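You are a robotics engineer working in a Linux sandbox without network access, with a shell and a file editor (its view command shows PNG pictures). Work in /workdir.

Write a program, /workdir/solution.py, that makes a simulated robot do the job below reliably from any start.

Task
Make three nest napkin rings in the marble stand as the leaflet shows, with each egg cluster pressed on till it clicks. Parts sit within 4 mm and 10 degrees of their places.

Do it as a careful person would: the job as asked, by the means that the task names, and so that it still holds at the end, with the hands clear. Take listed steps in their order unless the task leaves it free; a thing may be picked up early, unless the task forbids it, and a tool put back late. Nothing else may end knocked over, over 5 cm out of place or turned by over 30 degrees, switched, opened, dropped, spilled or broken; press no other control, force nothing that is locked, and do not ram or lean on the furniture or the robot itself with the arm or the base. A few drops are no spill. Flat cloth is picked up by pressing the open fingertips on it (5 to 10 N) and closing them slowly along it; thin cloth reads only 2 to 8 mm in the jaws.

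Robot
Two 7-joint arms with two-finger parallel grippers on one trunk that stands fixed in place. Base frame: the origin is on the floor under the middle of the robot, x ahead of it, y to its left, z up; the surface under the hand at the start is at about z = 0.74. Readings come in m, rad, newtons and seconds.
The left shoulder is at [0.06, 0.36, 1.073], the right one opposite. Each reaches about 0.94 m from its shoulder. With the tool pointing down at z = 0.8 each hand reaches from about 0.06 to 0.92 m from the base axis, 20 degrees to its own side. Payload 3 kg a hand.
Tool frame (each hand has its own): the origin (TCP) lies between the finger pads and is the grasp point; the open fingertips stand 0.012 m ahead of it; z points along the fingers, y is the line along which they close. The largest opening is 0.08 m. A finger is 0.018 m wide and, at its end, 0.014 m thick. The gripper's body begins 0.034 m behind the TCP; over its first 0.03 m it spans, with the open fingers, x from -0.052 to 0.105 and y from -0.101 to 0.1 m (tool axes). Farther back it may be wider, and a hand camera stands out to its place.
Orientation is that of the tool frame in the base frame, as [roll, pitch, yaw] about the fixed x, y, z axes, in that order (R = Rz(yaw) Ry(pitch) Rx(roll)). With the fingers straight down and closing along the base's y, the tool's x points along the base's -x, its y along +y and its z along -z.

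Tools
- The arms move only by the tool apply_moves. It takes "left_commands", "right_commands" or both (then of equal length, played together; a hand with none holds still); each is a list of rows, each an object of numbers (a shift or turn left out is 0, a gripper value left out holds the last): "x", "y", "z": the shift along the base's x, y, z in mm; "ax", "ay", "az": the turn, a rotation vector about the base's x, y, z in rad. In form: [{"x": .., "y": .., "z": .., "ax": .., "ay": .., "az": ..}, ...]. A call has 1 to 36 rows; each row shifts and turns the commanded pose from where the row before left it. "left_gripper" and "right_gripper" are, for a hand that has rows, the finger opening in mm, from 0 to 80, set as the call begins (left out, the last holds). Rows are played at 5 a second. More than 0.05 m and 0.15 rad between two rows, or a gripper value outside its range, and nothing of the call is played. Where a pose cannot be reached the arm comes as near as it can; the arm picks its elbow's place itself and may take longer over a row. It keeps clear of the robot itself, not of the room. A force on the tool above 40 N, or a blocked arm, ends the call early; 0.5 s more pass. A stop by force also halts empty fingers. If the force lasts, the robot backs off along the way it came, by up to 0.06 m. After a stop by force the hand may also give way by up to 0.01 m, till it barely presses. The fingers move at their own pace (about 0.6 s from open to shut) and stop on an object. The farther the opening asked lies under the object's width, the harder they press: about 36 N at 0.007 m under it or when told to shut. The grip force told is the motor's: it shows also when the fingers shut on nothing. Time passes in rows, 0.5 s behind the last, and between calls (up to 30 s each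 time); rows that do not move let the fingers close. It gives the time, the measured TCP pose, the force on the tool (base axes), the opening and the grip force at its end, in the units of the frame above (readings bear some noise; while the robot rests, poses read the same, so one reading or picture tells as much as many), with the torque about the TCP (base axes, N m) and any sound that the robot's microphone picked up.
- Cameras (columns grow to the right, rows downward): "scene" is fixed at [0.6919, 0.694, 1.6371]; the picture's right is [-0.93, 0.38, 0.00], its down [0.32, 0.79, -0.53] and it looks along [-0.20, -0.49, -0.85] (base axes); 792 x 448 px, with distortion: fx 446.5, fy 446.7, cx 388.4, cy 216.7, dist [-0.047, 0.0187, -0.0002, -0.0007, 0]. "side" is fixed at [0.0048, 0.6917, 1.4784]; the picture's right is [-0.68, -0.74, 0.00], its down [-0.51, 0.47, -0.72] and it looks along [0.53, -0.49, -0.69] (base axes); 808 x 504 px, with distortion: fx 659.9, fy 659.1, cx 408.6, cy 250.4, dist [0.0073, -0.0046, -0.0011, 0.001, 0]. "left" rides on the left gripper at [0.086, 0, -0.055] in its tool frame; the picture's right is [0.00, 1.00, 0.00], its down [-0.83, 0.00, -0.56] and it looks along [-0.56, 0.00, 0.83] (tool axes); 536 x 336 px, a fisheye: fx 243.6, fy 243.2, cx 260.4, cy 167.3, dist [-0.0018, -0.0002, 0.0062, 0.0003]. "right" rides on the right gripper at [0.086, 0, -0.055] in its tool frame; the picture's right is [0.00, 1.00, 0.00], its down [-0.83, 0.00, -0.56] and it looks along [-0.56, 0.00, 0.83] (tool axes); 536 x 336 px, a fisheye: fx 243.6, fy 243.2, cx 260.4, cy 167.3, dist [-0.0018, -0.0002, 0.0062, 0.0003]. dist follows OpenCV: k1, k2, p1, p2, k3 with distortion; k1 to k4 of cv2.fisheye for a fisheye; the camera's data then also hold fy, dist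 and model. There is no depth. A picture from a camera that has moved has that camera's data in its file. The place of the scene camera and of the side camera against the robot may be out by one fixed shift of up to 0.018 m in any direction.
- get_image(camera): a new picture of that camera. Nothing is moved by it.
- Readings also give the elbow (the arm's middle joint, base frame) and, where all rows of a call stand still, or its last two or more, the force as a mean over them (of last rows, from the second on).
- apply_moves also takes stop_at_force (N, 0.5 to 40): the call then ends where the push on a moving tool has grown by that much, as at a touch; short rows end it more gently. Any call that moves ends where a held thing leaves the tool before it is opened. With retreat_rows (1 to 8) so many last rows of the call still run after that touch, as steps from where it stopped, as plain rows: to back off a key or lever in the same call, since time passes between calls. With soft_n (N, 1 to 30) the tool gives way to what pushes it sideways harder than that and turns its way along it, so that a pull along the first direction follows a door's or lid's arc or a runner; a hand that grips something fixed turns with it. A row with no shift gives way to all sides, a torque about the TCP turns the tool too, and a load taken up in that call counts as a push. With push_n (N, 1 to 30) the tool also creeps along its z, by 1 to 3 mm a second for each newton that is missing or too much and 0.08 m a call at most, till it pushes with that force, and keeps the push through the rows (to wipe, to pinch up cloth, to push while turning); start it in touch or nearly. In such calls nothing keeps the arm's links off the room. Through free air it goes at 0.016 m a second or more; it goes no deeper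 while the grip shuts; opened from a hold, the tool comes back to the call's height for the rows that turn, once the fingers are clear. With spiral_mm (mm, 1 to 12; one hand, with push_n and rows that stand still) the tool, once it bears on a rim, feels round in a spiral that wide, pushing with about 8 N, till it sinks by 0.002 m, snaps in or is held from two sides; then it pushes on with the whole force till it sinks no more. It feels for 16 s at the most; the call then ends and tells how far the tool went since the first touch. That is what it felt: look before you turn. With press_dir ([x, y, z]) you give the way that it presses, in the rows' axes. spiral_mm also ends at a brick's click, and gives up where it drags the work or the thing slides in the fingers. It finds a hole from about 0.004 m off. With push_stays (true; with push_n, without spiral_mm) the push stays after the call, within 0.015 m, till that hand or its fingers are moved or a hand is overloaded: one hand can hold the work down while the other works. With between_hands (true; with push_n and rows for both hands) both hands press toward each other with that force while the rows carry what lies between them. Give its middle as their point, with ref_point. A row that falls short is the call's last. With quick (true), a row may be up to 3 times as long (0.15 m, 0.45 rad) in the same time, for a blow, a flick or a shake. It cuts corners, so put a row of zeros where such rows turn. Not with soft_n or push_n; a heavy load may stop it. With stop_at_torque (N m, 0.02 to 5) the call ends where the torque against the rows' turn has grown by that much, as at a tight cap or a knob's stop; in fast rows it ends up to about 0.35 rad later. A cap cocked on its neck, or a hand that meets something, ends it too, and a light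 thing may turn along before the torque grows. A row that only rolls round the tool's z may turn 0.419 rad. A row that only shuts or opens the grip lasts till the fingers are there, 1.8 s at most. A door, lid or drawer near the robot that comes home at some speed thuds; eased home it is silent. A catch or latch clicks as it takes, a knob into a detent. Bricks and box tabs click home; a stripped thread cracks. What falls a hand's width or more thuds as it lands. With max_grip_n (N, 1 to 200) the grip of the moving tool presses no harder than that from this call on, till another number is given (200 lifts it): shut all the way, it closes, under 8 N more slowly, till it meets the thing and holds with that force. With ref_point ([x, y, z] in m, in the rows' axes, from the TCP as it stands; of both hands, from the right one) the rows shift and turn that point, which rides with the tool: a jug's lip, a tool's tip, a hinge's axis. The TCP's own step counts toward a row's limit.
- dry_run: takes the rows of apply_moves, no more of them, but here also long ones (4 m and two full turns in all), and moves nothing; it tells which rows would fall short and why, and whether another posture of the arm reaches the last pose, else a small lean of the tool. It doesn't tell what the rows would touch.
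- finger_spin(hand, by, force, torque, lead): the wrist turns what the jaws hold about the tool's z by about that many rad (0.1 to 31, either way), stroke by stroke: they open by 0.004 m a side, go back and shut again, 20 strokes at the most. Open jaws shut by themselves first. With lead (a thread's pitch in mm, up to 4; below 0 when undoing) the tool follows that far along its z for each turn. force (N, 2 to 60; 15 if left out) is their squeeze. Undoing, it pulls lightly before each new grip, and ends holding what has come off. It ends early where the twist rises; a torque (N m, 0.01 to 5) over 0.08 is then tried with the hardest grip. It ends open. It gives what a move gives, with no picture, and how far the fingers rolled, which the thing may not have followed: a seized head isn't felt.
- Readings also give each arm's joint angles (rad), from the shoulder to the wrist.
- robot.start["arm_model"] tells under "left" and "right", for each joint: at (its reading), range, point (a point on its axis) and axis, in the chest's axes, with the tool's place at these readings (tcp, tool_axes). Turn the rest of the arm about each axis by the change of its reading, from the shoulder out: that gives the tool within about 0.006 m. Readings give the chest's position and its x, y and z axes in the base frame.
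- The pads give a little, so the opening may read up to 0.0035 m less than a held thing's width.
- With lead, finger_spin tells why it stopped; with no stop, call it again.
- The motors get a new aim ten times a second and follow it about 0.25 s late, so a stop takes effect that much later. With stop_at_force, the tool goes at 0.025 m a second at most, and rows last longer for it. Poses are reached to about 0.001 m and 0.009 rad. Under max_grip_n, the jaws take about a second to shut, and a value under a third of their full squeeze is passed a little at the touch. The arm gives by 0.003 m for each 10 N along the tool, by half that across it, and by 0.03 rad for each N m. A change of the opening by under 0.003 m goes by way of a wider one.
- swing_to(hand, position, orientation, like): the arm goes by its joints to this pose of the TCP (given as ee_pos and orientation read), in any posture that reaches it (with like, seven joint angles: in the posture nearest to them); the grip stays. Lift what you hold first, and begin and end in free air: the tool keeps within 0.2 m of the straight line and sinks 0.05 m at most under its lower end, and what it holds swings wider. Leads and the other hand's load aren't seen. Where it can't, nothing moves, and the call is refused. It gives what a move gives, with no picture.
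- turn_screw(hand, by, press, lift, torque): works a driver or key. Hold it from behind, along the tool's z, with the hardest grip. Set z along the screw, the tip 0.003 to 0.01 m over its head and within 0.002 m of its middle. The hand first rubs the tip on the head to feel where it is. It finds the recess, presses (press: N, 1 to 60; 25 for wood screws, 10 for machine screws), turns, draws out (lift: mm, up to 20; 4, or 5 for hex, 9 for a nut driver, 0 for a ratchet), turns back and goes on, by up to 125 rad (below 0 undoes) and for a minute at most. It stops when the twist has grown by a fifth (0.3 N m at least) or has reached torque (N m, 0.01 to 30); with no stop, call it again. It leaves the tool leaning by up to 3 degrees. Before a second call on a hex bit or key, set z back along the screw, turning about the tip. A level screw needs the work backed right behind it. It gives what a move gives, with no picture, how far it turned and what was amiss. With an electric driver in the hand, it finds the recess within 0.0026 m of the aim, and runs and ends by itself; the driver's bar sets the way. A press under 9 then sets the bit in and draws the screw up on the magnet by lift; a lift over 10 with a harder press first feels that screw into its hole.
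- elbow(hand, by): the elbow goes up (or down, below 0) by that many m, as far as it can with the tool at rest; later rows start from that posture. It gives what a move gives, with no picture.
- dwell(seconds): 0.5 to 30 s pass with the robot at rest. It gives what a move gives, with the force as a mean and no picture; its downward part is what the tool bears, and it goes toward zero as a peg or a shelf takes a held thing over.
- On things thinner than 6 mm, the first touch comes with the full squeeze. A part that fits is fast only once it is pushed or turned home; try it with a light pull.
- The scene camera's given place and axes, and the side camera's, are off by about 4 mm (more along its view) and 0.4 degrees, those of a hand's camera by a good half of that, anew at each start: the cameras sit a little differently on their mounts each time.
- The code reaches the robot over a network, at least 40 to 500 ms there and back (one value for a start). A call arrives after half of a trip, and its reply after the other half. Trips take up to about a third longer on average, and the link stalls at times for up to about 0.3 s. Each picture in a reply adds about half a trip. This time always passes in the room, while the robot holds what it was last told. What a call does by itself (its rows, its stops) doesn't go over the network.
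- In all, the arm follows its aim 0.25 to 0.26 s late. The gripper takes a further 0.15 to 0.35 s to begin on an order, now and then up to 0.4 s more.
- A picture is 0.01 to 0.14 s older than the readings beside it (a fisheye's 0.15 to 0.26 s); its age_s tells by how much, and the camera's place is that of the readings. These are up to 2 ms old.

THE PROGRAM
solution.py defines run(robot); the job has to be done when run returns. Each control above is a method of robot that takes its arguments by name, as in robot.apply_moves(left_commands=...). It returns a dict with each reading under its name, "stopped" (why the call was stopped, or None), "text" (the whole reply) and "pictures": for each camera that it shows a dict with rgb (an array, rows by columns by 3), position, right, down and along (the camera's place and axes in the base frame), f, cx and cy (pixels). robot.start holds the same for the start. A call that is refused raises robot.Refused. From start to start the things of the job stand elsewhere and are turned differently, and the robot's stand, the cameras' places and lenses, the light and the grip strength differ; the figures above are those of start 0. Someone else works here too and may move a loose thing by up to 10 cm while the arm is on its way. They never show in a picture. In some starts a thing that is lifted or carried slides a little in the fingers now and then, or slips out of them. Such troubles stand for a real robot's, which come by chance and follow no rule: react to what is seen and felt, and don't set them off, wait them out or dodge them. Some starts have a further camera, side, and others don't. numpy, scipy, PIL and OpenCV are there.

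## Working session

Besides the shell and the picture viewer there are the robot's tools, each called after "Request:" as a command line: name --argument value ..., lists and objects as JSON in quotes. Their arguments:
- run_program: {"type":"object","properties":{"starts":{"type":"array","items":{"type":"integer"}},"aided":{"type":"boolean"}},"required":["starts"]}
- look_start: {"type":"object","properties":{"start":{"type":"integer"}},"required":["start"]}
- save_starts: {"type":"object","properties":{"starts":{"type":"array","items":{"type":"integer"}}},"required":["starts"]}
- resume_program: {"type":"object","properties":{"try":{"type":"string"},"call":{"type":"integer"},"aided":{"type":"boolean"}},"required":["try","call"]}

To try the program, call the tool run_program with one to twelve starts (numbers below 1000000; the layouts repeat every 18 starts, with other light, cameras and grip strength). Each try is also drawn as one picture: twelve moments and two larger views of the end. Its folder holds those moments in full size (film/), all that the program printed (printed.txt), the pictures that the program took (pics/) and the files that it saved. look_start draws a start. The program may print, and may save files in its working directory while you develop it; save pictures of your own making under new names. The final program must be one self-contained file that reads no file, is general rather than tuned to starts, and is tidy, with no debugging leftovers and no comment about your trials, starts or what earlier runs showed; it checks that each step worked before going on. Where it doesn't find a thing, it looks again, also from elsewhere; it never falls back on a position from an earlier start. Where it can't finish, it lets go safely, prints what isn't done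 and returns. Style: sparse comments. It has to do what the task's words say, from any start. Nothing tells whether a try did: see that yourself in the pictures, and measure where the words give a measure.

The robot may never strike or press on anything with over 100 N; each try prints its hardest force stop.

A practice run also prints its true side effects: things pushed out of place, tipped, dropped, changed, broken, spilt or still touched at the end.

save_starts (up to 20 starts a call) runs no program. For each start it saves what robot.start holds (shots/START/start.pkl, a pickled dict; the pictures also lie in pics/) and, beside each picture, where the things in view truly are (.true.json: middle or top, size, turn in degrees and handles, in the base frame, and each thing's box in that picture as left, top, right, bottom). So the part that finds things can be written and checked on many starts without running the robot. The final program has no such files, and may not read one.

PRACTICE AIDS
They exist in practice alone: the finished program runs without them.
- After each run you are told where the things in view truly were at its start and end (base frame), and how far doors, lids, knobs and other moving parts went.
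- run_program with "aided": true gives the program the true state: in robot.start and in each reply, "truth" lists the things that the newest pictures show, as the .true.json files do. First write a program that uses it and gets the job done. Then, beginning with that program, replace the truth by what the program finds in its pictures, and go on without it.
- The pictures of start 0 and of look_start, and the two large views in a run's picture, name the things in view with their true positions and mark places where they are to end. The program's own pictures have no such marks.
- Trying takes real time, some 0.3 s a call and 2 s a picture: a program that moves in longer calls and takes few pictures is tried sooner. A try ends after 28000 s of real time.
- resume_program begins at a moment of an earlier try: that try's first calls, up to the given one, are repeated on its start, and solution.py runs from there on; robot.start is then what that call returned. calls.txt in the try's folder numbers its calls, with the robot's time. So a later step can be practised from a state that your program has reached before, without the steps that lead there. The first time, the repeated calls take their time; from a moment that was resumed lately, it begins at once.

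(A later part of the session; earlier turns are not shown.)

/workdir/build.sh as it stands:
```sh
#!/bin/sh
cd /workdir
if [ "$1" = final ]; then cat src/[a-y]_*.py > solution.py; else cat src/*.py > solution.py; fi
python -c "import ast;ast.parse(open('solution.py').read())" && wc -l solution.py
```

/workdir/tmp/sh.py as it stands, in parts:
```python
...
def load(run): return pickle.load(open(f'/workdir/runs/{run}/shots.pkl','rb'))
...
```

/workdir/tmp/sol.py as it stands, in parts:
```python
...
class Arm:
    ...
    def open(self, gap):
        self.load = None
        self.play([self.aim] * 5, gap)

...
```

```bash
cd /workdir; grep -B12 -A4 'arm was blocked' runs/021_start60/log.txt | cut -c1-250 | head -24; echo; grep -A28 'GRIP egg' runs/021_start58/log.txt | tail -34 | cut -c1-220
```

```text
[467 1080s] GRIP egg cluster [468.4  99.6  13.7] yaw 24.8 tilt 95.7 left width 31 cost 81.0 rest [8.5 0.4 8.6] yaw 0.0 tilt 47.2 tool [483.5 104.7  16.2] yaw 18.4 tilt 20.0
[468 1080s] manages True left [475.3  99.7  22.2] yaw 18.4 tilt 28.5
[470 1085s]     l 13 [-8.  -5.6 29.6] {} -> [474.8  98.8 797.4] gap 29.7 F [0.6, 0.4, 0.5]  
[471 1085s] look 103 left [475.   99.3  56.6] yaw 18.1 tilt 28.3 bias [-0.5  0.5 -0.1] [-0.1 -0.  -0.1]
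[471 1085s] fit egg cluster [465.7  95.7  44.6] yaw -161.2 tilt 51.4 off [-0.2 -0.6 -1. ] rot [ 0.   4.1 -0.7] score 0.67 e 0.67 c 0.98 n 64
[472 1088s]     l 4 [  0.2   0.4 -24. ] {} -> [475.1 100.3 774.2] gap 29.7 F [0.2, -0.1, 0.0]  
[473 1091s]     l 14 [  0.    0.  -20.1] {'stop_at_force': 3} -> [475.2  99.4 762.3] gap 29.7 F [-0.3, -0.7, 0.1] stopped in row 11 (left hand): the force on the tool changed by as much as was asked; the commanded pose now lies on the row's line, as 
[474 1092s]     l 4 [0. 0. 0.] {'left_gripper': 49.0} -> [475.3  99.4 762.3] gap 48.9 F [0.4, -0.2, 0.3]  
[475 1094s]     l 4 [ 0.  0. 34.] {} -> [475.5  99.1 796.7] gap 48.9 F [0.8, -0.1, -0.7]  
[475 1094s] PUT DOWN
[475 1094s] SETBACK a tumbled egg cluster has been put down anew
[476 1096s]     l 6 [ 0.   0.  84.4] {} -> [473.8  99.6 881.1] gap 48.9 F [-0.1, -0.3, -0.7]  
[478 1102s]     l 20 [-95.1 369.9 299.9] {} -> [ 423.4  306.9 1021. ] gap 48.9 F [-0.2, -0.1, 0.7] stopped in row 12 (left hand): the arm was blocked (forearm on something outside); the commanded pose is now the measured one ['the left forearm leant 
[478 1102s] SETBACK the left arm was stopped: stopped in row 12 (left hand): the arm was blocked (forearm on something outside); the commanded pose is now the measured one
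[480 1107s]     l 11 [-43.8 162.6 159.9] {} -> [ 380.9  469.9 1179.4] gap 48.9 F [0.3, -0.3, 0.3]  ['stops so far: 1']
[481 1112s]     r 21 [ 300.4  300.1 -220.3] {'right_gripper': 80.0} -> [ 676.7 -167.8  960.8] gap 79.6 F [-0.2, 0.1, -0.2]  ['stops so far: 1']
[482 1112s] look 104 right [ 677.8 -168.1  220. ] yaw -0.0 tilt 0.2 bias [-1.1 -0.3 -0. ] [ 0.1 -0.  -0.1]
[483 1116s]     r 13 [-259.3   -0.9   -0.3] {'right_gripper': 80.0} -> [ 418.1 -170.3  959.5] gap 79.6 F [0.0, -1.0, -0.4]  ['stops so far: 1']

[367 734s] APPROACH True egg cluster [524.8 -26.    0. ] yaw 118.8 tilt 0.0 right  [523.6 -28.   22.5] yaw 148.8 tilt 0.0
[368 736s]     r 3 [ 0.3 -0.4  0. ] {} -> [524.5 -27.6 805.5] gap 49.7 F [-0.1, -0.4, 0.0]  
[369 739s]     r 14 [  0.    0.  -41.8] {'stop_at_force': 4} -> [524.4 -28.  763. ] gap 49.7 F [0.3, 0.0, -0.2]  
[370 742s]     r 7 [0. 0. 0.] {'max_grip_n': 20, 'right_gripper': 0.0} -> [524.3 -28.  762.9] gap 27.7 F [0.7, -0.1, 1.2]  
[371 744s]     r 3 [ 0.  0. 12.] {} -> [525.4 -28.9 775.3] gap 27.7 F [0.8, -0.3, -0.4]  
[371 744s] GRIP egg cluster [524.8 -26.    0. ] yaw 118.8 tilt 0.0 right width 27.5 cost 0.0 rest [0. 0. 0.] yaw 0.0 tilt 0.0 tool [523.6 -28.   22.5] yaw 148.8 tilt 0.0
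[372 746s]     r 4 [ 0.  0. 30.] {} -> [525.  -27.9 805.8] gap 27.7 F [0.4, 0.5, 0.5]  
[373 749s]     r 15 [143.8  50.7  13.8] {} -> [668.6  23.5 819.2] gap 27.7 F [-0.1, 0.6, -0.6]  
[374 753s]     r 15 [-65.  114.2  46.7] {} -> [603.2 136.8 865.1] gap 27.7 F [-0.8, 0.9, 0.7]  
[375 753s] look 86 right [602.8 136.9 124.4] yaw 41.2 tilt 0.2 bias [0.3 0.4 0.4] [ 0.  0. -0.]
[375 753s] fit egg cluster [603.6 134.6 102.5] yaw 10.5 tilt 1.5 off [0.6 0.  0. ] rot [-0.   1.3  0.6] score 0.73 e 0.73 c 0.98 n 80
[375 753s] fit ring3 [603.2 135.5   0. ] yaw 11.0 tilt 0.0 off [0.9 0.2 0. ] rot [-0.  -0.   0.1] score 0.57 e 0.57 c 0.97 n 165
[376 755s]     r 4 [ -1.1   0.3 -18.1] {} -> [601.6 136.7 847.2] gap 27.7 F [0.1, 0.1, 0.1]  
[377 756s]     r 3 [ 0.2  0.1 -3.9] {} -> [602.4 137.3 843.7] gap 27.7 F [1.0, 1.1, -1.1]  
[378 759s]     r 12 [  0.   0. -14.] {'stop_at_force': 4} -> [601.9 137.2 834.9] gap 27.7 F [0.0, 0.6, 1.2] stopped in row 11 (right hand): the force on the tool changed by as much as was asked; the commanded pose now li
[379 761s]     r 8 [ 0.   0.  -7.3] {'stop_at_force': 12} -> [602.6 137.7 834.7] gap 27.7 F [-1.8, -0.4, 11.0]  
[379 761s] LOWER egg cluster True [0.3 0.5 0.1]
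[380 763s]     r 4 [0. 0. 0.] {'right_gripper': 41.5} -> [602.5 137.5 834.8] gap 41.7 F [-0.6, 0.2, -0.3]  
[381 765s]     r 5 [ 0.  0. 45.] {} -> [603. 138. 873.] gap 41.7 F [-0.5, 0.5, -0.2]  
[381 765s] SETBACK no egg cluster was found that a hand can take
[382 766s]     r 3 [0.  0.  7.7] {} -> [601.9 137.3 880.1] gap 41.7 F [0.8, -0.1, -0.8]  
[383 770s]     r 16 [  77.7 -307.9   80.1] {'right_gripper': 80.0} -> [ 680.3 -170.   959.6] gap 79.6 F [0.6, 0.1, 0.5]  
[384 770s] look 87 right [ 679.9 -170.2  219. ] yaw -0.0 tilt 0.1 bias [ 0.4 -0.2  0.2] [-0.1  0.1  0.2]
[385 773s]     r 13 [-260.     0.2    0.2] {'right_gripper': 80.0} -> [ 419.7 -171.   959.5] gap 79.6 F [0.3, -0.7, 0.7]  
[386 773s] look 88 right [ 419.2 -171.1  218.9] yaw 0.4 tilt 0.0 bias [ 0.5 -0.1  0.3] [-0.  0. -0.]
[387 777s]     r 16 [ -39.7 -299.8  220.3] {} -> [ 379.8 -469.4 1181.2] gap 79.6 F [0.5, 0.8, 0.2]  
[388 782s]     l 18 [  40.4 -340.3 -220.3] {'left_gripper': 80.0} -> [417.3 129.9 962.4] gap 80.2 F [0.1, -0.2, 0.0]  
[389 782s] look 89 left [417.9 130.  221.7] yaw -0.0 tilt 0.1 bias [-0.6  0.1  0.1] [ 0.1  0.  -0. ]
[391 786s]     l 12 [227.1  -0.   -1.7] {'left_gripper': 80.0} -> [645.6 130.1 959.4] gap 80.2 F [-0.9, 0.0, 0.1]  
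[392 786s] look 90 left [646.  130.3 219.1] yaw -0.1 tilt 0.1 bias [-0.4  0.2 -0.3] [ 0.  -0.1 -0. ]
[394 791s]     l 14 [ -0.2 299.9  -0. ] {'left_gripper': 80.0} -> [645.2 430.5 959. ] gap 80.2 F [-0.5, 0.1, 0.1]  
[395 791s] look 91 left [645.6 430.3 218.5] yaw -0.0 tilt 0.0 bias [-0.4 -0.2 -0.1] [-0. -0.  0.]
[396 794s]     l 12 [-225.1    0.2    0.6] {'left_gripper': 80.0} -> [420.6 430.  959.2] gap 80.2 F [-0.9, 0.0, -0.1]  
[397 794s] look 92 left [421.3 430.1 218.6] yaw -0.0 tilt 0.0 bias [-0.7  0.1 -0. ] [-0.  0. -0.]
```

```bash
cd /workdir; grep 'forearm leant' runs/021_start60/log.txt | cut -c240-500; cat runs/021_start60/calls.txt | sed -n '474,482p' | cut -c1-200; grep -n 'elbow' runs/021_start60/calls.txt | tail -5 | cut -c1-200; ls runs/021_start60 runs/021_start60/film; grep -l leant runs/*/log.txt
```

```text
earm leant on something, up to 54 N', 'stops so far: 1']
474 1092.4 s apply_moves
475 1094.0 s apply_moves
476 1096.2 s apply_moves
477 1098.4 s elbow
478 1101.6 s apply_moves
479 1103.7 s elbow
480 1106.6 s apply_moves
481 1111.7 s apply_moves
482 1112.1 s get_image
507:507 1177.0 s elbow
510:510 1181.9 s elbow
513:513 1199.0 s elbow
527:527 1232.8 s elbow
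536:536 1251.4 s elbow
runs/021_start60:
calls.txt
film
film.png
log.txt
pics
printed.txt
shots.pkl
solution.py

runs/021_start60/film:
00_0s.png
01_53s.png
02_99s.png
03_148s.png
04_214s.png
05_303s.png
06_420s.png
07_589s.png
08_811s.png
09_968s.png
10_1135s.png
11_1325s.png
runs/012_start21/log.txt
runs/021_start60/log.txt
```

```bash
cd /workdir; cat tmp/elbow_tail.py | head -30; cat > solution.py <<'EOF'
import numpy as np
def run(robot):
    def show(o): print(np.round(o['left_joint angles'],2), np.round(o['left_elbow'],2), np.round(o['left_ee_pos'],3), o['stopped'], [l for l in o['text'].split('\n') if 'elbow' in l and not l.startswith(('left_','right_'))])
    show(robot.start)
    for i in range(3): show(robot.elbow(hand='left', by=0.15))
EOF
```

```text
L=[([420.0, 130.0, 220.0], [0.001, 3.141, 0.0]), ([645.0, 130.0, 220.0], [0.001, 3.141, 0.001]), ([645.0, 430.0, 219.0], [0.001, 3.141, 0.0]), ([420.0, 430.0, 220.0], [0.002, 3.141, 0.0]), ([620.0, -30.0, 115.0], [1.575, -2.715, 0.003]), ([620.0, -30.0, 135.0], [-0.738, 2.789, 0.101]), ([621.0, -30.0, 100.0], [-0.0, 3.137, 0.005]), ([620.0, -30.0, 124.0], [-0.726, -2.706, -0.128]), ([620.0, -30.0, 115.0], [-1.571, -2.72, -0.004]), ([415.0, 37.0, 94.0], [-2.497, -1.904, 0.002]), ([400.0, 25.0, 130.0], [-2.497, -1.903, 0.003]), ([398.0, 37.0, 94.0], [-2.487, -1.918, 0.003]), ([375.0, 50.0, 130.0], [-2.503, -1.896, 0.003]), ([367.0, 38.0, 95.0], [-2.494, -1.903, -0.008]), ([375.0, 75.0, 130.0], [-2.502, -1.895, 0.006]), ([365.0, 77.0, 94.0], [-2.502, -1.894, -0.008]), ([376.0, 26.0, 129.0], [-2.504, -1.896, 0.004]), ([378.0, 21.0, 95.0], [2.507, 1.888, 0.007]), ([748.0, 74.0, 93.0], [2.979, 0.998, 0.004]), ([375.0, 50.0, 130.0], [-2.973, -0.998, 0.0]), ([375.0, 54.0, 95.0], [2.763, 1.492, -0.001]), ([400.0, 0.0,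 130.0], [2.759, 1.501, -0.003]), ([400.0, -1.0, 95.0], [2.76, 1.5, -0.003]), ([425.0, -0.0, 130.0], [-2.766, -1.489, 0.002]), ([425.0, -2.0, 93.0], [-2.761, -1.498, 0.003]), ([374.0, 25.0, 130.0], [-2.767, -1.486, 0.002]), ([375.0, 25.0, 93.0], [-2.762, -1.495, 0.003]), ([385.0, 172.0, 95.0], [-0.121, -3.139, -0.002]), ([725.0, 75.0, 130.0], [-0.097, -3.138, -0.006]), ([726.0, 75.0, 93.0], [0.084, 3.138, -0.001]), ([451.0, 200.0, 130.0], [-0.094, -3.137, 0.006]), ([450.0, 205.0, 94.0], [0.077, 3.139, 0.004]), ([400.0, 200.0, 131.0], [0.081, 3.137, -0.002]), ([405.0, 205.0, 94.0], [0.084, 3.138, -0.002]), ([700.0, 124.0, 130.0], [-0.072, -3.139, 0.001]), ([632.0, 129.0, 95.0], [-1.076, 2.949, -0.006]), ([632.0, 128.0, 95.0], [-1.076, -2.949, -0.002]), ([483.0, 430.0, 55.0], [2.329, 2.108, 0.009]), ([400.0, 200.0, 130.0], [-2.324, -2.113, -0.004]), ([401.0, 198.0, 56.0], [2.315, 2.119, 0.001]), ([375.0, 150.0, 130.0], [2.322, 2.113, -0.0]), ([376.0, 149.0, 55.0], [-2.316, -2.121, 0.002]), ([450.0, 200.0, 130.0], [-2.325, -2.11, 0.004]), ([680.0, 458.0, 56.0], [-1.371, 2.823, -0.001]), ([725.0, 200.0, 131.0], [1.371, -2.823, 0.005]), ([725.0, 198.0, 56.0], [2.824, 1.374, 0.01]), ([724.0, 50.0, 130.0], [2.822, 1.373, -0.003]), ([725.0, 49.0, 55.0], [-2.823, -1.375, -0.004]), ([725.0, 49.0, 57.0], [-2.724, -1.343, -0.286]), ([725.0, 200.0, 130.0], [-2.821, -1.371, -0.002]), ([534.0, 306.0, 55.0], [-0.755, 3.047, -0.008]), ([475.0, 0.0, 131.0], [-0.768, 3.044, -0.008]), ([474.0, -0.0, 56.0], [-3.046, -0.758, -0.007]), ([485.0, 94.0, 57.0], [-0.544, -3.093, 0.0]), ([475.0, 75.0, 130.0], [-0.544, -3.093, 0.001]), ([463.0, 71.0, 56.0], [2.632, 1.707, 0.002]), ([475.0, 75.0, 130.0], [2.633, 1.707, 0.001]), ([476.0, 82.0, 56.0], [2.28, 2.158, -0.002]), ([725.0, 49.0, 129.0], [-2.283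, -2.155, -0.005]), ([727.0, 54.0, 57.0], [0.359, 3.118, -0.002]), ([476.0, -0.0, 130.0], [-0.36, -3.117, -0.006]), ([466.0, -98.0, 57.0], [-2.403, -2.023, -0.005]), ([500.0, -150.0, 130.0], [2.403, 2.024, 0.005]), ([500.0, -151.0, 56.0], [2.278, 2.163, 0.003]), ([425.0, -125.0, 130.0], [-2.285, -2.153, -0.0]), ([384.0, -115.0, 56.0], [-2.293, -2.144, -0.001]), ([500.0, -150.0, 130.0], [2.292, 2.142, 0.001]), ([499.0, -150.0, 57.0], [2.305, 2.133, 0.001]), ([425.0, -100.0, 130.0], [-2.295, -2.143, 0.002])]
def run(robot):
    job=Job(robot); arm=job.arms[1]; job.park(job.arms[0]); last={}
    read=arm.read
    def rd(r): last.update(r); read(r)
    arm.read=rd
    f=open('log.txt','w')
    def show(): print(arm.pose.p.round(), round(np.degrees(Pose(R=arm.pose.R@DOWN).yaw)), round(180-np.degrees(arm.pose.tilt)), last['left_joint angles'], round(sw()), (last['stopped'] or '')[:70], file=f, flush=True)
    def sw():
        w=arm.pose.p-207*arm.pose.R[:,2]-arm.shoulder; e=np.array(last['left_elbow'])*1000-arm.shoulder
        return (w[0]*e[1]-w[1]*e[0])/length(*w[:2])
    try:
        for p,r in L:
            arm.glide(Pose([p[0],p[1],max(p[2],135)],turn(r))); show()
            if abs(sw())>45:
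                a=arm.pose; t=last['clock']; s0=sw(); o=robot.elbow(hand='left',by=0.15); arm.read(o); print('   ELBOW',round(s0),round(sw()),(arm.pose.p-a.p).round(1),round(np.degrees(arm.pose.angle_to(a)),2),round(last['clock']-t,1),[l for l in o['text'].split('\n') if not l.startswith(('left_','right_','chest','clock','truth'))][:3],file=f)
        arm.rise(150); show()
        arm.glide(arm.rest); show()
    except Setback as e:
        show(); print(e)
```

Request:
resume_program --try "021_start60" --call 476

```text
start 60: the program ran to its end; ended at 1106 s after 3 calls; force stops 0; side effects: none; picture: runs/022_start60/film.png
truly, at the start (base frame, m): marble stand middle [0.624, 0.121, 0.751], turned -87.0 degrees; steel hoop middle [0.479, 0.416, 0.773], turned 147.0 degrees; fern sprig middle [0.396, 0.257, 0.744], turned -73.0 degrees; twig nest middle [0.603, -0.133, 0.747], turned -90.0 degrees; steel hoop middle [0.545, 0.341, 0.773], turned -172.0 degrees; fern sprig middle [0.642, 0.398, 0.744], turned 101.0 degrees; twig nest middle [0.508, 0.058, 0.747], turned -4.0 degrees; steel hoop middle [0.727, 0.005, 0.773], turned -106.0 degrees; fern sprig middle [0.508, 0.178, 0.744], turned -172.0 degrees; twig nest middle [0.597, -0.283, 0.747], turned -125.0 degrees; egg cluster middle [0.743, -0.243, 0.753], turned -14.0 degrees; egg cluster middle [0.675, -0.116, 0.753], turned -180.0 degrees; egg cluster middle [0.503, -0.253, 0.753], turned 99.0 degrees
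truly, at the end (base frame, m): marble stand middle [0.624, 0.121, 0.751], turned -87.0 degrees; steel hoop middle [0.62, 0.222, 0.784], turned 93.0 degrees; fern sprig middle [0.623, 0.12, 0.803], turned -87.0 degrees; twig nest middle [0.619, 0.222, 0.814], turned -56.0 degrees; steel hoop middle [0.624, 0.12, 0.784], turned 93.0 degrees; fern sprig middle [0.62, 0.222, 0.803], turned 94.0 degrees; twig nest middle [0.566, 0.034, 0.747], turned 93.0 degrees; steel hoop middle [0.63, 0.021, 0.784], turned -87.0 degrees; fern sprig middle [0.63, 0.021, 0.803], turned -111.0 degrees; twig nest middle [0.623, 0.121, 0.814], turned -91.0 degrees; egg cluster middle [0.743, -0.243, 0.753], turned -14.0 degrees; egg cluster middle [0.651, 0.336, 0.753], turned -11.0 degrees; egg cluster middle [0.62, 0.22, 0.825], turned -88.0 degrees; leaflet middle [0.898, 0.08, 0.873], turned -90.0 degrees
[ 1.96  0.55 -1.22  2.63 -0.    0.05  1.17] [0.06 0.16 1.33] [0.474 0.101 0.874] None []
[ 1.66  0.3  -1.08  2.54 -1.06  0.21  1.97] [0.12 0.22 1.36] [0.474 0.1   0.875] None []
[ 1.43  0.22 -0.86  2.52 -1.2   0.29  2.05] [0.14 0.25 1.37] [0.474 0.1   0.875] None []
[ 1.43  0.22 -0.86  2.52 -1.2   0.29  2.05] [0.14 0.25 1.37] [0.474 0.1   0.874] None []
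```

```bash
cd /workdir; ./build.sh; grep -v '] look' runs/021_start59/log.txt | sed -n '/INJECT fern/,$p' | grep -E -B4 -A0 "didn't get|TUMBLED" | grep -v '^--' | cut -c1-200 | head -44; grep -A1 TUMBLED runs/021_start59/log.txt | tail -22 | grep -v '^--' | cut -c1-100 | head -8; python - <<'EOF'
import pickle
S=pickle.load(open('/workdir/runs/021_start59/shots.pkl','rb'))
for k,s in enumerate(S):
    if s['call'] in range(320,470) and s['fits'] and s['fits'][-1][0]=='fern': print(k,s['call'],[([round(1000*x) for x in t['centre']],t.get('tilt')) for t in s['truth'] if 'fern' in t['name']][:3])
EOF
```

```text
1781 solution.py
[317 694s]     l 13 [ 0.1 -0.1 -0. ] {'left_gripper': 80.0} -> [602.  124.4 875.3] gap 80.0 F [-0.4, 0.6, -0.2]  
[320 699s]     l 14 [-0.1  0.3 15.2] {'left_gripper': 80.0} -> [602.1 124.3 890.2] gap 80.0 F [-0.2, -0.6, 0.0]  
[323 703s]     l 13 [ -0.4   0.4 -15.2] {'left_gripper': 80.0} -> [602.  124.7 875.3] gap 80.0 F [-0.2, -0.2, -0.5]  
[326 708s]     l 14 [ 0.3  0.4 -0.1] {'left_gripper': 80.0} -> [601.2 125.1 874.9] gap 80.0 F [0.2, 0.0, 0.3]  
[327 708s] TUMBLED fern [602.  125.1   0. ] 
[339 731s]     l 3 [-0.1  0.1  0. ] {} -> [581.  143.5 837.4] gap 80.0 F [0.6, 0.4, 0.1]  
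[340 736s]     l 21 [  0.    0.  -60.1] {'stop_at_force': 4} -> [581.1 143.1 775.9] gap 80.0 F [0.5, 0.2, 0.6]  
[341 740s]     l 7 [0. 0. 0.] {'max_grip_n': 20, 'left_gripper': 0.0} -> [581.6 142.9 775.7] gap 17.2 F [-0.2, -0.2, -0.7]  
[342 742s]     l 4 [0. 0. 0.] {'left_gripper': 79.1867692598096} -> [581.3 143.3 776.1] gap 79.3 F [-0.5, -0.2, 0.1]  
[342 742s] SETBACK the fingers didn't get hold of the fern
[368 806s]     l 13 [-0.3 -0.3  0.1] {'left_gripper': 80.0} -> [582.3 142.7 874.6] gap 79.3 F [-1.0, -0.2, 0.3]  
[371 811s]     l 14 [-0.   0.2 15.5] {'left_gripper': 80.0} -> [582.1 142.6 890.2] gap 79.3 F [-0.6, 0.6, -0.1]  
[374 815s]     l 13 [ -1.    0.2 -15.3] {'left_gripper': 80.0} -> [580.7 142.6 875.3] gap 79.3 F [0.6, 0.3, -0.1]  
[377 819s]     l 14 [0.1 0.4 0. ] {'left_gripper': 80.0} -> [580.4 142.7 874.9] gap 79.3 F [-0.9, 0.9, 0.1]  
[378 819s] TUMBLED fern [581.5 142.7   0. ] 
[413 845s]     l 3 [-0.   0.2  0. ] {} -> [556.3 116.6 835.5] gap 35.0 F [0.3, 0.0, -0.8]  
[414 850s]     l 21 [  0.    0.  -60.2] {'stop_at_force': 4} -> [556.5 117.1 773.9] gap 35.0 F [0.1, -0.1, 0.3]  
[415 852s]     l 7 [0. 0. 0.] {'max_grip_n': 20, 'left_gripper': 0.0} -> [556.5 117.4 773.7] gap 21.7 F [0.0, -0.1, 0.2]  
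[416 854s]     l 4 [0. 0. 0.] {'left_gripper': 35.0} -> [556.5 117.4 773.7] gap 35.5 F [0.4, 0.1, -0.3]  
[416 854s] SETBACK the fingers didn't get hold of the fern
[442 920s]     l 13 [-0.4  0.2  0.2] {'left_gripper': 80.0} -> [736.8 449.1 876. ] gap 79.9 F [-0.1, -0.5, 0.0]  
[444 924s]     l 14 [ 0.1  0.4 14.6] {'left_gripper': 80.0} -> [735.9 447.7 890.9] gap 79.9 F [0.5, -0.2, 0.5]  
[446 927s]     l 13 [ -0.3   0.6 -15.1] {'left_gripper': 80.0} -> [736.4 449.3 875.6] gap 79.9 F [-0.4, 0.9, -0.1]  
[448 931s]     l 14 [0.5 0.  0.1] {'left_gripper': 80.0} -> [737.3 449.4 875.6] gap 79.9 F [0.2, -0.2, -0.5]  
[449 931s] TUMBLED fern [737.2 449.6   0. ] 
[457 965s]     l 13 [-0.7  0.1  0.4] {'left_gripper': 80.0} -> [555.5 116.6 875.6] gap 79.9 F [0.1, -0.7, -0.6]  
[459 968s]     l 14 [ 0.   0.5 14.9] {'left_gripper': 80.0} -> [555.5 116.1 890.8] gap 79.9 F [-0.2, 0.0, 0.1]  
[461 972s]     l 13 [ -0.1   0.  -15.3] {'left_gripper': 80.0} -> [555.2 116.6 875.2] gap 79.9 F [-1.1, 0.1, -0.2]  
[463 975s]     l 14 [0.3 0.5 0. ] {'left_gripper': 80.0} -> [555.4 116.7 874.4] gap 79.9 F [0.9, 0.8, 0.2]  
[464 975s] TUMBLED fern [556.3 116.9   0. ] 
[505 1009s]     l 3 [-0.2  0.1  0. ] {} -> [555.6 115.6 834.7] gap 35.6 F [0.3, 0.2, 0.1]  
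[506 1013s]     l 20 [  0.    0.  -59.8] {'stop_at_force': 4} -> [555.5 115.8 774.4] gap 35.6 F [0.3, 0.2, -0.1]  
[507 1016s]     l 7 [0. 0. 0.] {'max_grip_n': 20, 'left_gripper': 0.0} -> [555.5 115.7 774.5] gap 22.1 F [-0.6, 0.3, 0.2]  
[508 1018s]     l 4 [0. 0. 0.] {'left_gripper': 35.0} -> [555.5 115.8 774.4] gap 35.5 F [0.7, -0.3, 0.3]  
[508 1018s] SETBACK the fingers didn't get hold of the fern
[532 1080s]     l 13 [-0.2 -0.   0.4] {'left_gripper': 80.0} -> [555.8 115.7 875.7] gap 79.8 F [0.0, -0.6, 0.3]  
[535 1085s]     l 14 [-0.3  0.2 15. ] {'left_gripper': 80.0} -> [555.4 115.8 890.8] gap 79.8 F [0.0, -0.4, -0.9]  
[538 1089s]     l 13 [ -0.9   0.1 -15.6] {'left_gripper': 80.0} -> [554.2 115.5 875.1] gap 79.8 F [-0.3, -0.3, 0.7]  
[541 1093s]     l 14 [0.9 0.6 0.1] {'left_gripper': 80.0} -> [555.3 115.5 874.4] gap 79.8 F [0.0, -0.4, 0.7]  
[542 1093s] TUMBLED fern [555.4 116.1   0. ] 
[591 1222s]     l 13 [-0.4 -0.4  0.4] {'left_gripper': 80.0} -> [578.8 136.8 874.1] gap 79.5 F [0.2, -0.4, -0.9]  
[594 1227s]     l 14 [-0.1 -0.1 15.4] {'left_gripper': 80.0} -> [579.  137.1 890.1] gap 79.5 F [-0.4, -0.9, -0.1]  
[597 1231s]     l 13 [ -0.2   0.4 -15.2] {'left_gripper': 80.0} -> [578.9 137.4 875.1] gap 79.5 F [-0.5, 0.4, -0.1]  
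[600 1235s]     l 14 [ 0.2  0.1 -0.1] {'left_gripper': 80.0} -> [578.6 137.5 875.6] gap 79.5 F [0.8, -0.1, -0.1]  
      0.72 [578.8 136.9  22.8] yaw 136.2 tilt 0.3 
[601 1235s] TUMBLED fern [578.8 136.9  22.8] 
      0.73 [580.  136.4  22.9] yaw -43.2 tilt 14.0 
[637 1332s] TUMBLED fern [580.  136.4  22.9] 
      0.75 [579.  137.   22.7] yaw 138.0 tilt 0.3 
[672 1425s] TUMBLED fern [579.  137.   22.7] 
      0.74 [578.9 136.9  22.6] yaw 138.1 tilt 0.3 
[707 1515s] TUMBLED fern [578.9 136.9  22.6] 
82 321 [([745, 421, 744], 0), ([581, 143, 767], 180), ([602, 201, 803], 0)]
83 324 [([745, 421, 744], 0), ([581, 143, 767], 180), ([602, 201, 803], 0)]
84 327 [([745, 421, 744], 0), ([581, 143, 767], 180), ([602, 201, 803], 0)]
90 361 [([745, 421, 744], 0), ([578, 137, 767], 180), ([602, 200, 803], 0)]
91 366 [([745, 421, 744], 0), ([578, 137, 767], 180), ([602, 200, 803], 0)]
92 369 [([745, 421, 744], 0), ([578, 137, 767], 180), ([602, 200, 803], 0)]
93 372 [([745, 421, 744], 0), ([578, 137, 767], 180), ([602, 200, 803], 0)]
94 375 [([745, 421, 744], 0), ([578, 137, 767], 180), ([602, 200, 803], 0)]
95 378 [([745, 421, 744], 0), ([578, 137, 767], 180), ([602, 200, 803], 0)]
98 428 [([745, 421, 744], 0), ([578, 137, 767], 180), ([602, 200, 803], 0)]
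99 431 [([745, 421, 744], 0), ([578, 137, 767], 180), ([602, 200, 803], 0)]
102 441 [([745, 421, 744], 0), ([578, 137, 767], 180), ([602, 200, 803], 0)]
103 443 [([745, 421, 744], 0), ([578, 137, 767], 180), ([602, 200, 803], 0)]
104 445 [([745, 421, 744], 0), ([578, 137, 767], 180), ([602, 200, 803], 0)]
105 447 [([745, 421, 744], 0), ([578, 137, 767], 180), ([602, 200, 803], 0)]
106 449 [([745, 421, 744], 0), ([578, 137, 767], 180), ([602, 200, 803], 0)]
107 456 [([745, 421, 744], 0), ([578, 137, 767], 180), ([602, 200, 803], 0)]
108 458 [([745, 421, 744], 0), ([578, 137, 767], 180), ([602, 200, 803], 0)]
109 460 [([745, 421, 744], 0), ([578, 137, 767], 180), ([602, 200, 803], 0)]
110 462 [([745, 421, 744], 0), ([578, 137, 767], 180), ([602, 200, 803], 0)]
111 464 [([745, 421, 744], 0), ([578, 137, 767], 180), ([602, 200, 803], 0)]
```

```bash
cd /workdir; python - <<'EOF'
import pickle
R=pickle.load(open('tmp/rings.pkl','rb'))
for n in range(4):
    a=[x for x in R if x[2]==f'ring{n}']
    print(n,[ (sum(x[3][i][1]>=(0.3 if n else 0.5) for x in a), sum(x[3][i][1]>=(0.3 if n else .5) and x[3][i][2]>=0.15 for x in a)) for i in (3,4)])
EOF
grep -B3 'stand is no longer' runs/021_start60/log.txt | cut -c1-200; grep -h 'fit ring' runs/02[01]*/log.txt | awk '{for(i=1;i<=NF;i++) if($i=="e") print $4,$(i+1)}' | sort -k1,1 -k2,2n | awk '{c[$1]++; if(c[$1]<=4) printf "%s %s; ",$1,$2}'; echo; for f in runs/019*/log.txt runs/02[01]*/log.txt; do grep -A6 'LOWER fern True' $f | grep 'fit fern' ; done | sed 's/.*rot \[\([^]]*\)\].*/\1/' | awk '{x=$3<0?-$3:$3; print x}' | sort -n | tail -8 | xargs
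```

```text
0 [(18, 18), (0, 0)]
1 [(13, 13), (0, 0)]
2 [(14, 14), (1, 0)]
3 [(20, 20), (0, 0)]
[271 604s] look 63 right [631.9  22.3 119.9] yaw 83.1 tilt 22.1 bias [ 0.4 -1.   0.9] [-0.   0.1 -0. ]
[271 604s] fit nest [631.7  19.9 103.5] yaw -176.8 tilt 0.7 off [-0.  -0.  -0.1] rot [ 0.   0.7 -0. ] score 0.47 e 0.47 c 0.86 n 120
[271 604s] fit ring2 [630.1  20.2   0. ] yaw -86.6 tilt 0.0 off [ 0.1 -0.4  0. ] rot [ 0.1 -0.  -0.2] score 0.00 e 0.76 c 0.00 n 74
[271 604s] SETBACK the stand is no longer where it was
ring0 0.82; ring0 0.83; ring0 0.84; ring0 0.85; ring1 0.43; ring1 0.45; ring1 0.45; ring1 0.47; ring2 0.47; ring2 0.49; ring2 0.50; ring2 0.51; ring3 0.40; ring3 0.41; ring3 0.41; ring3 0.42; 
1.3 1.7 1.8 1.8 3 3 4.7 13.2
```

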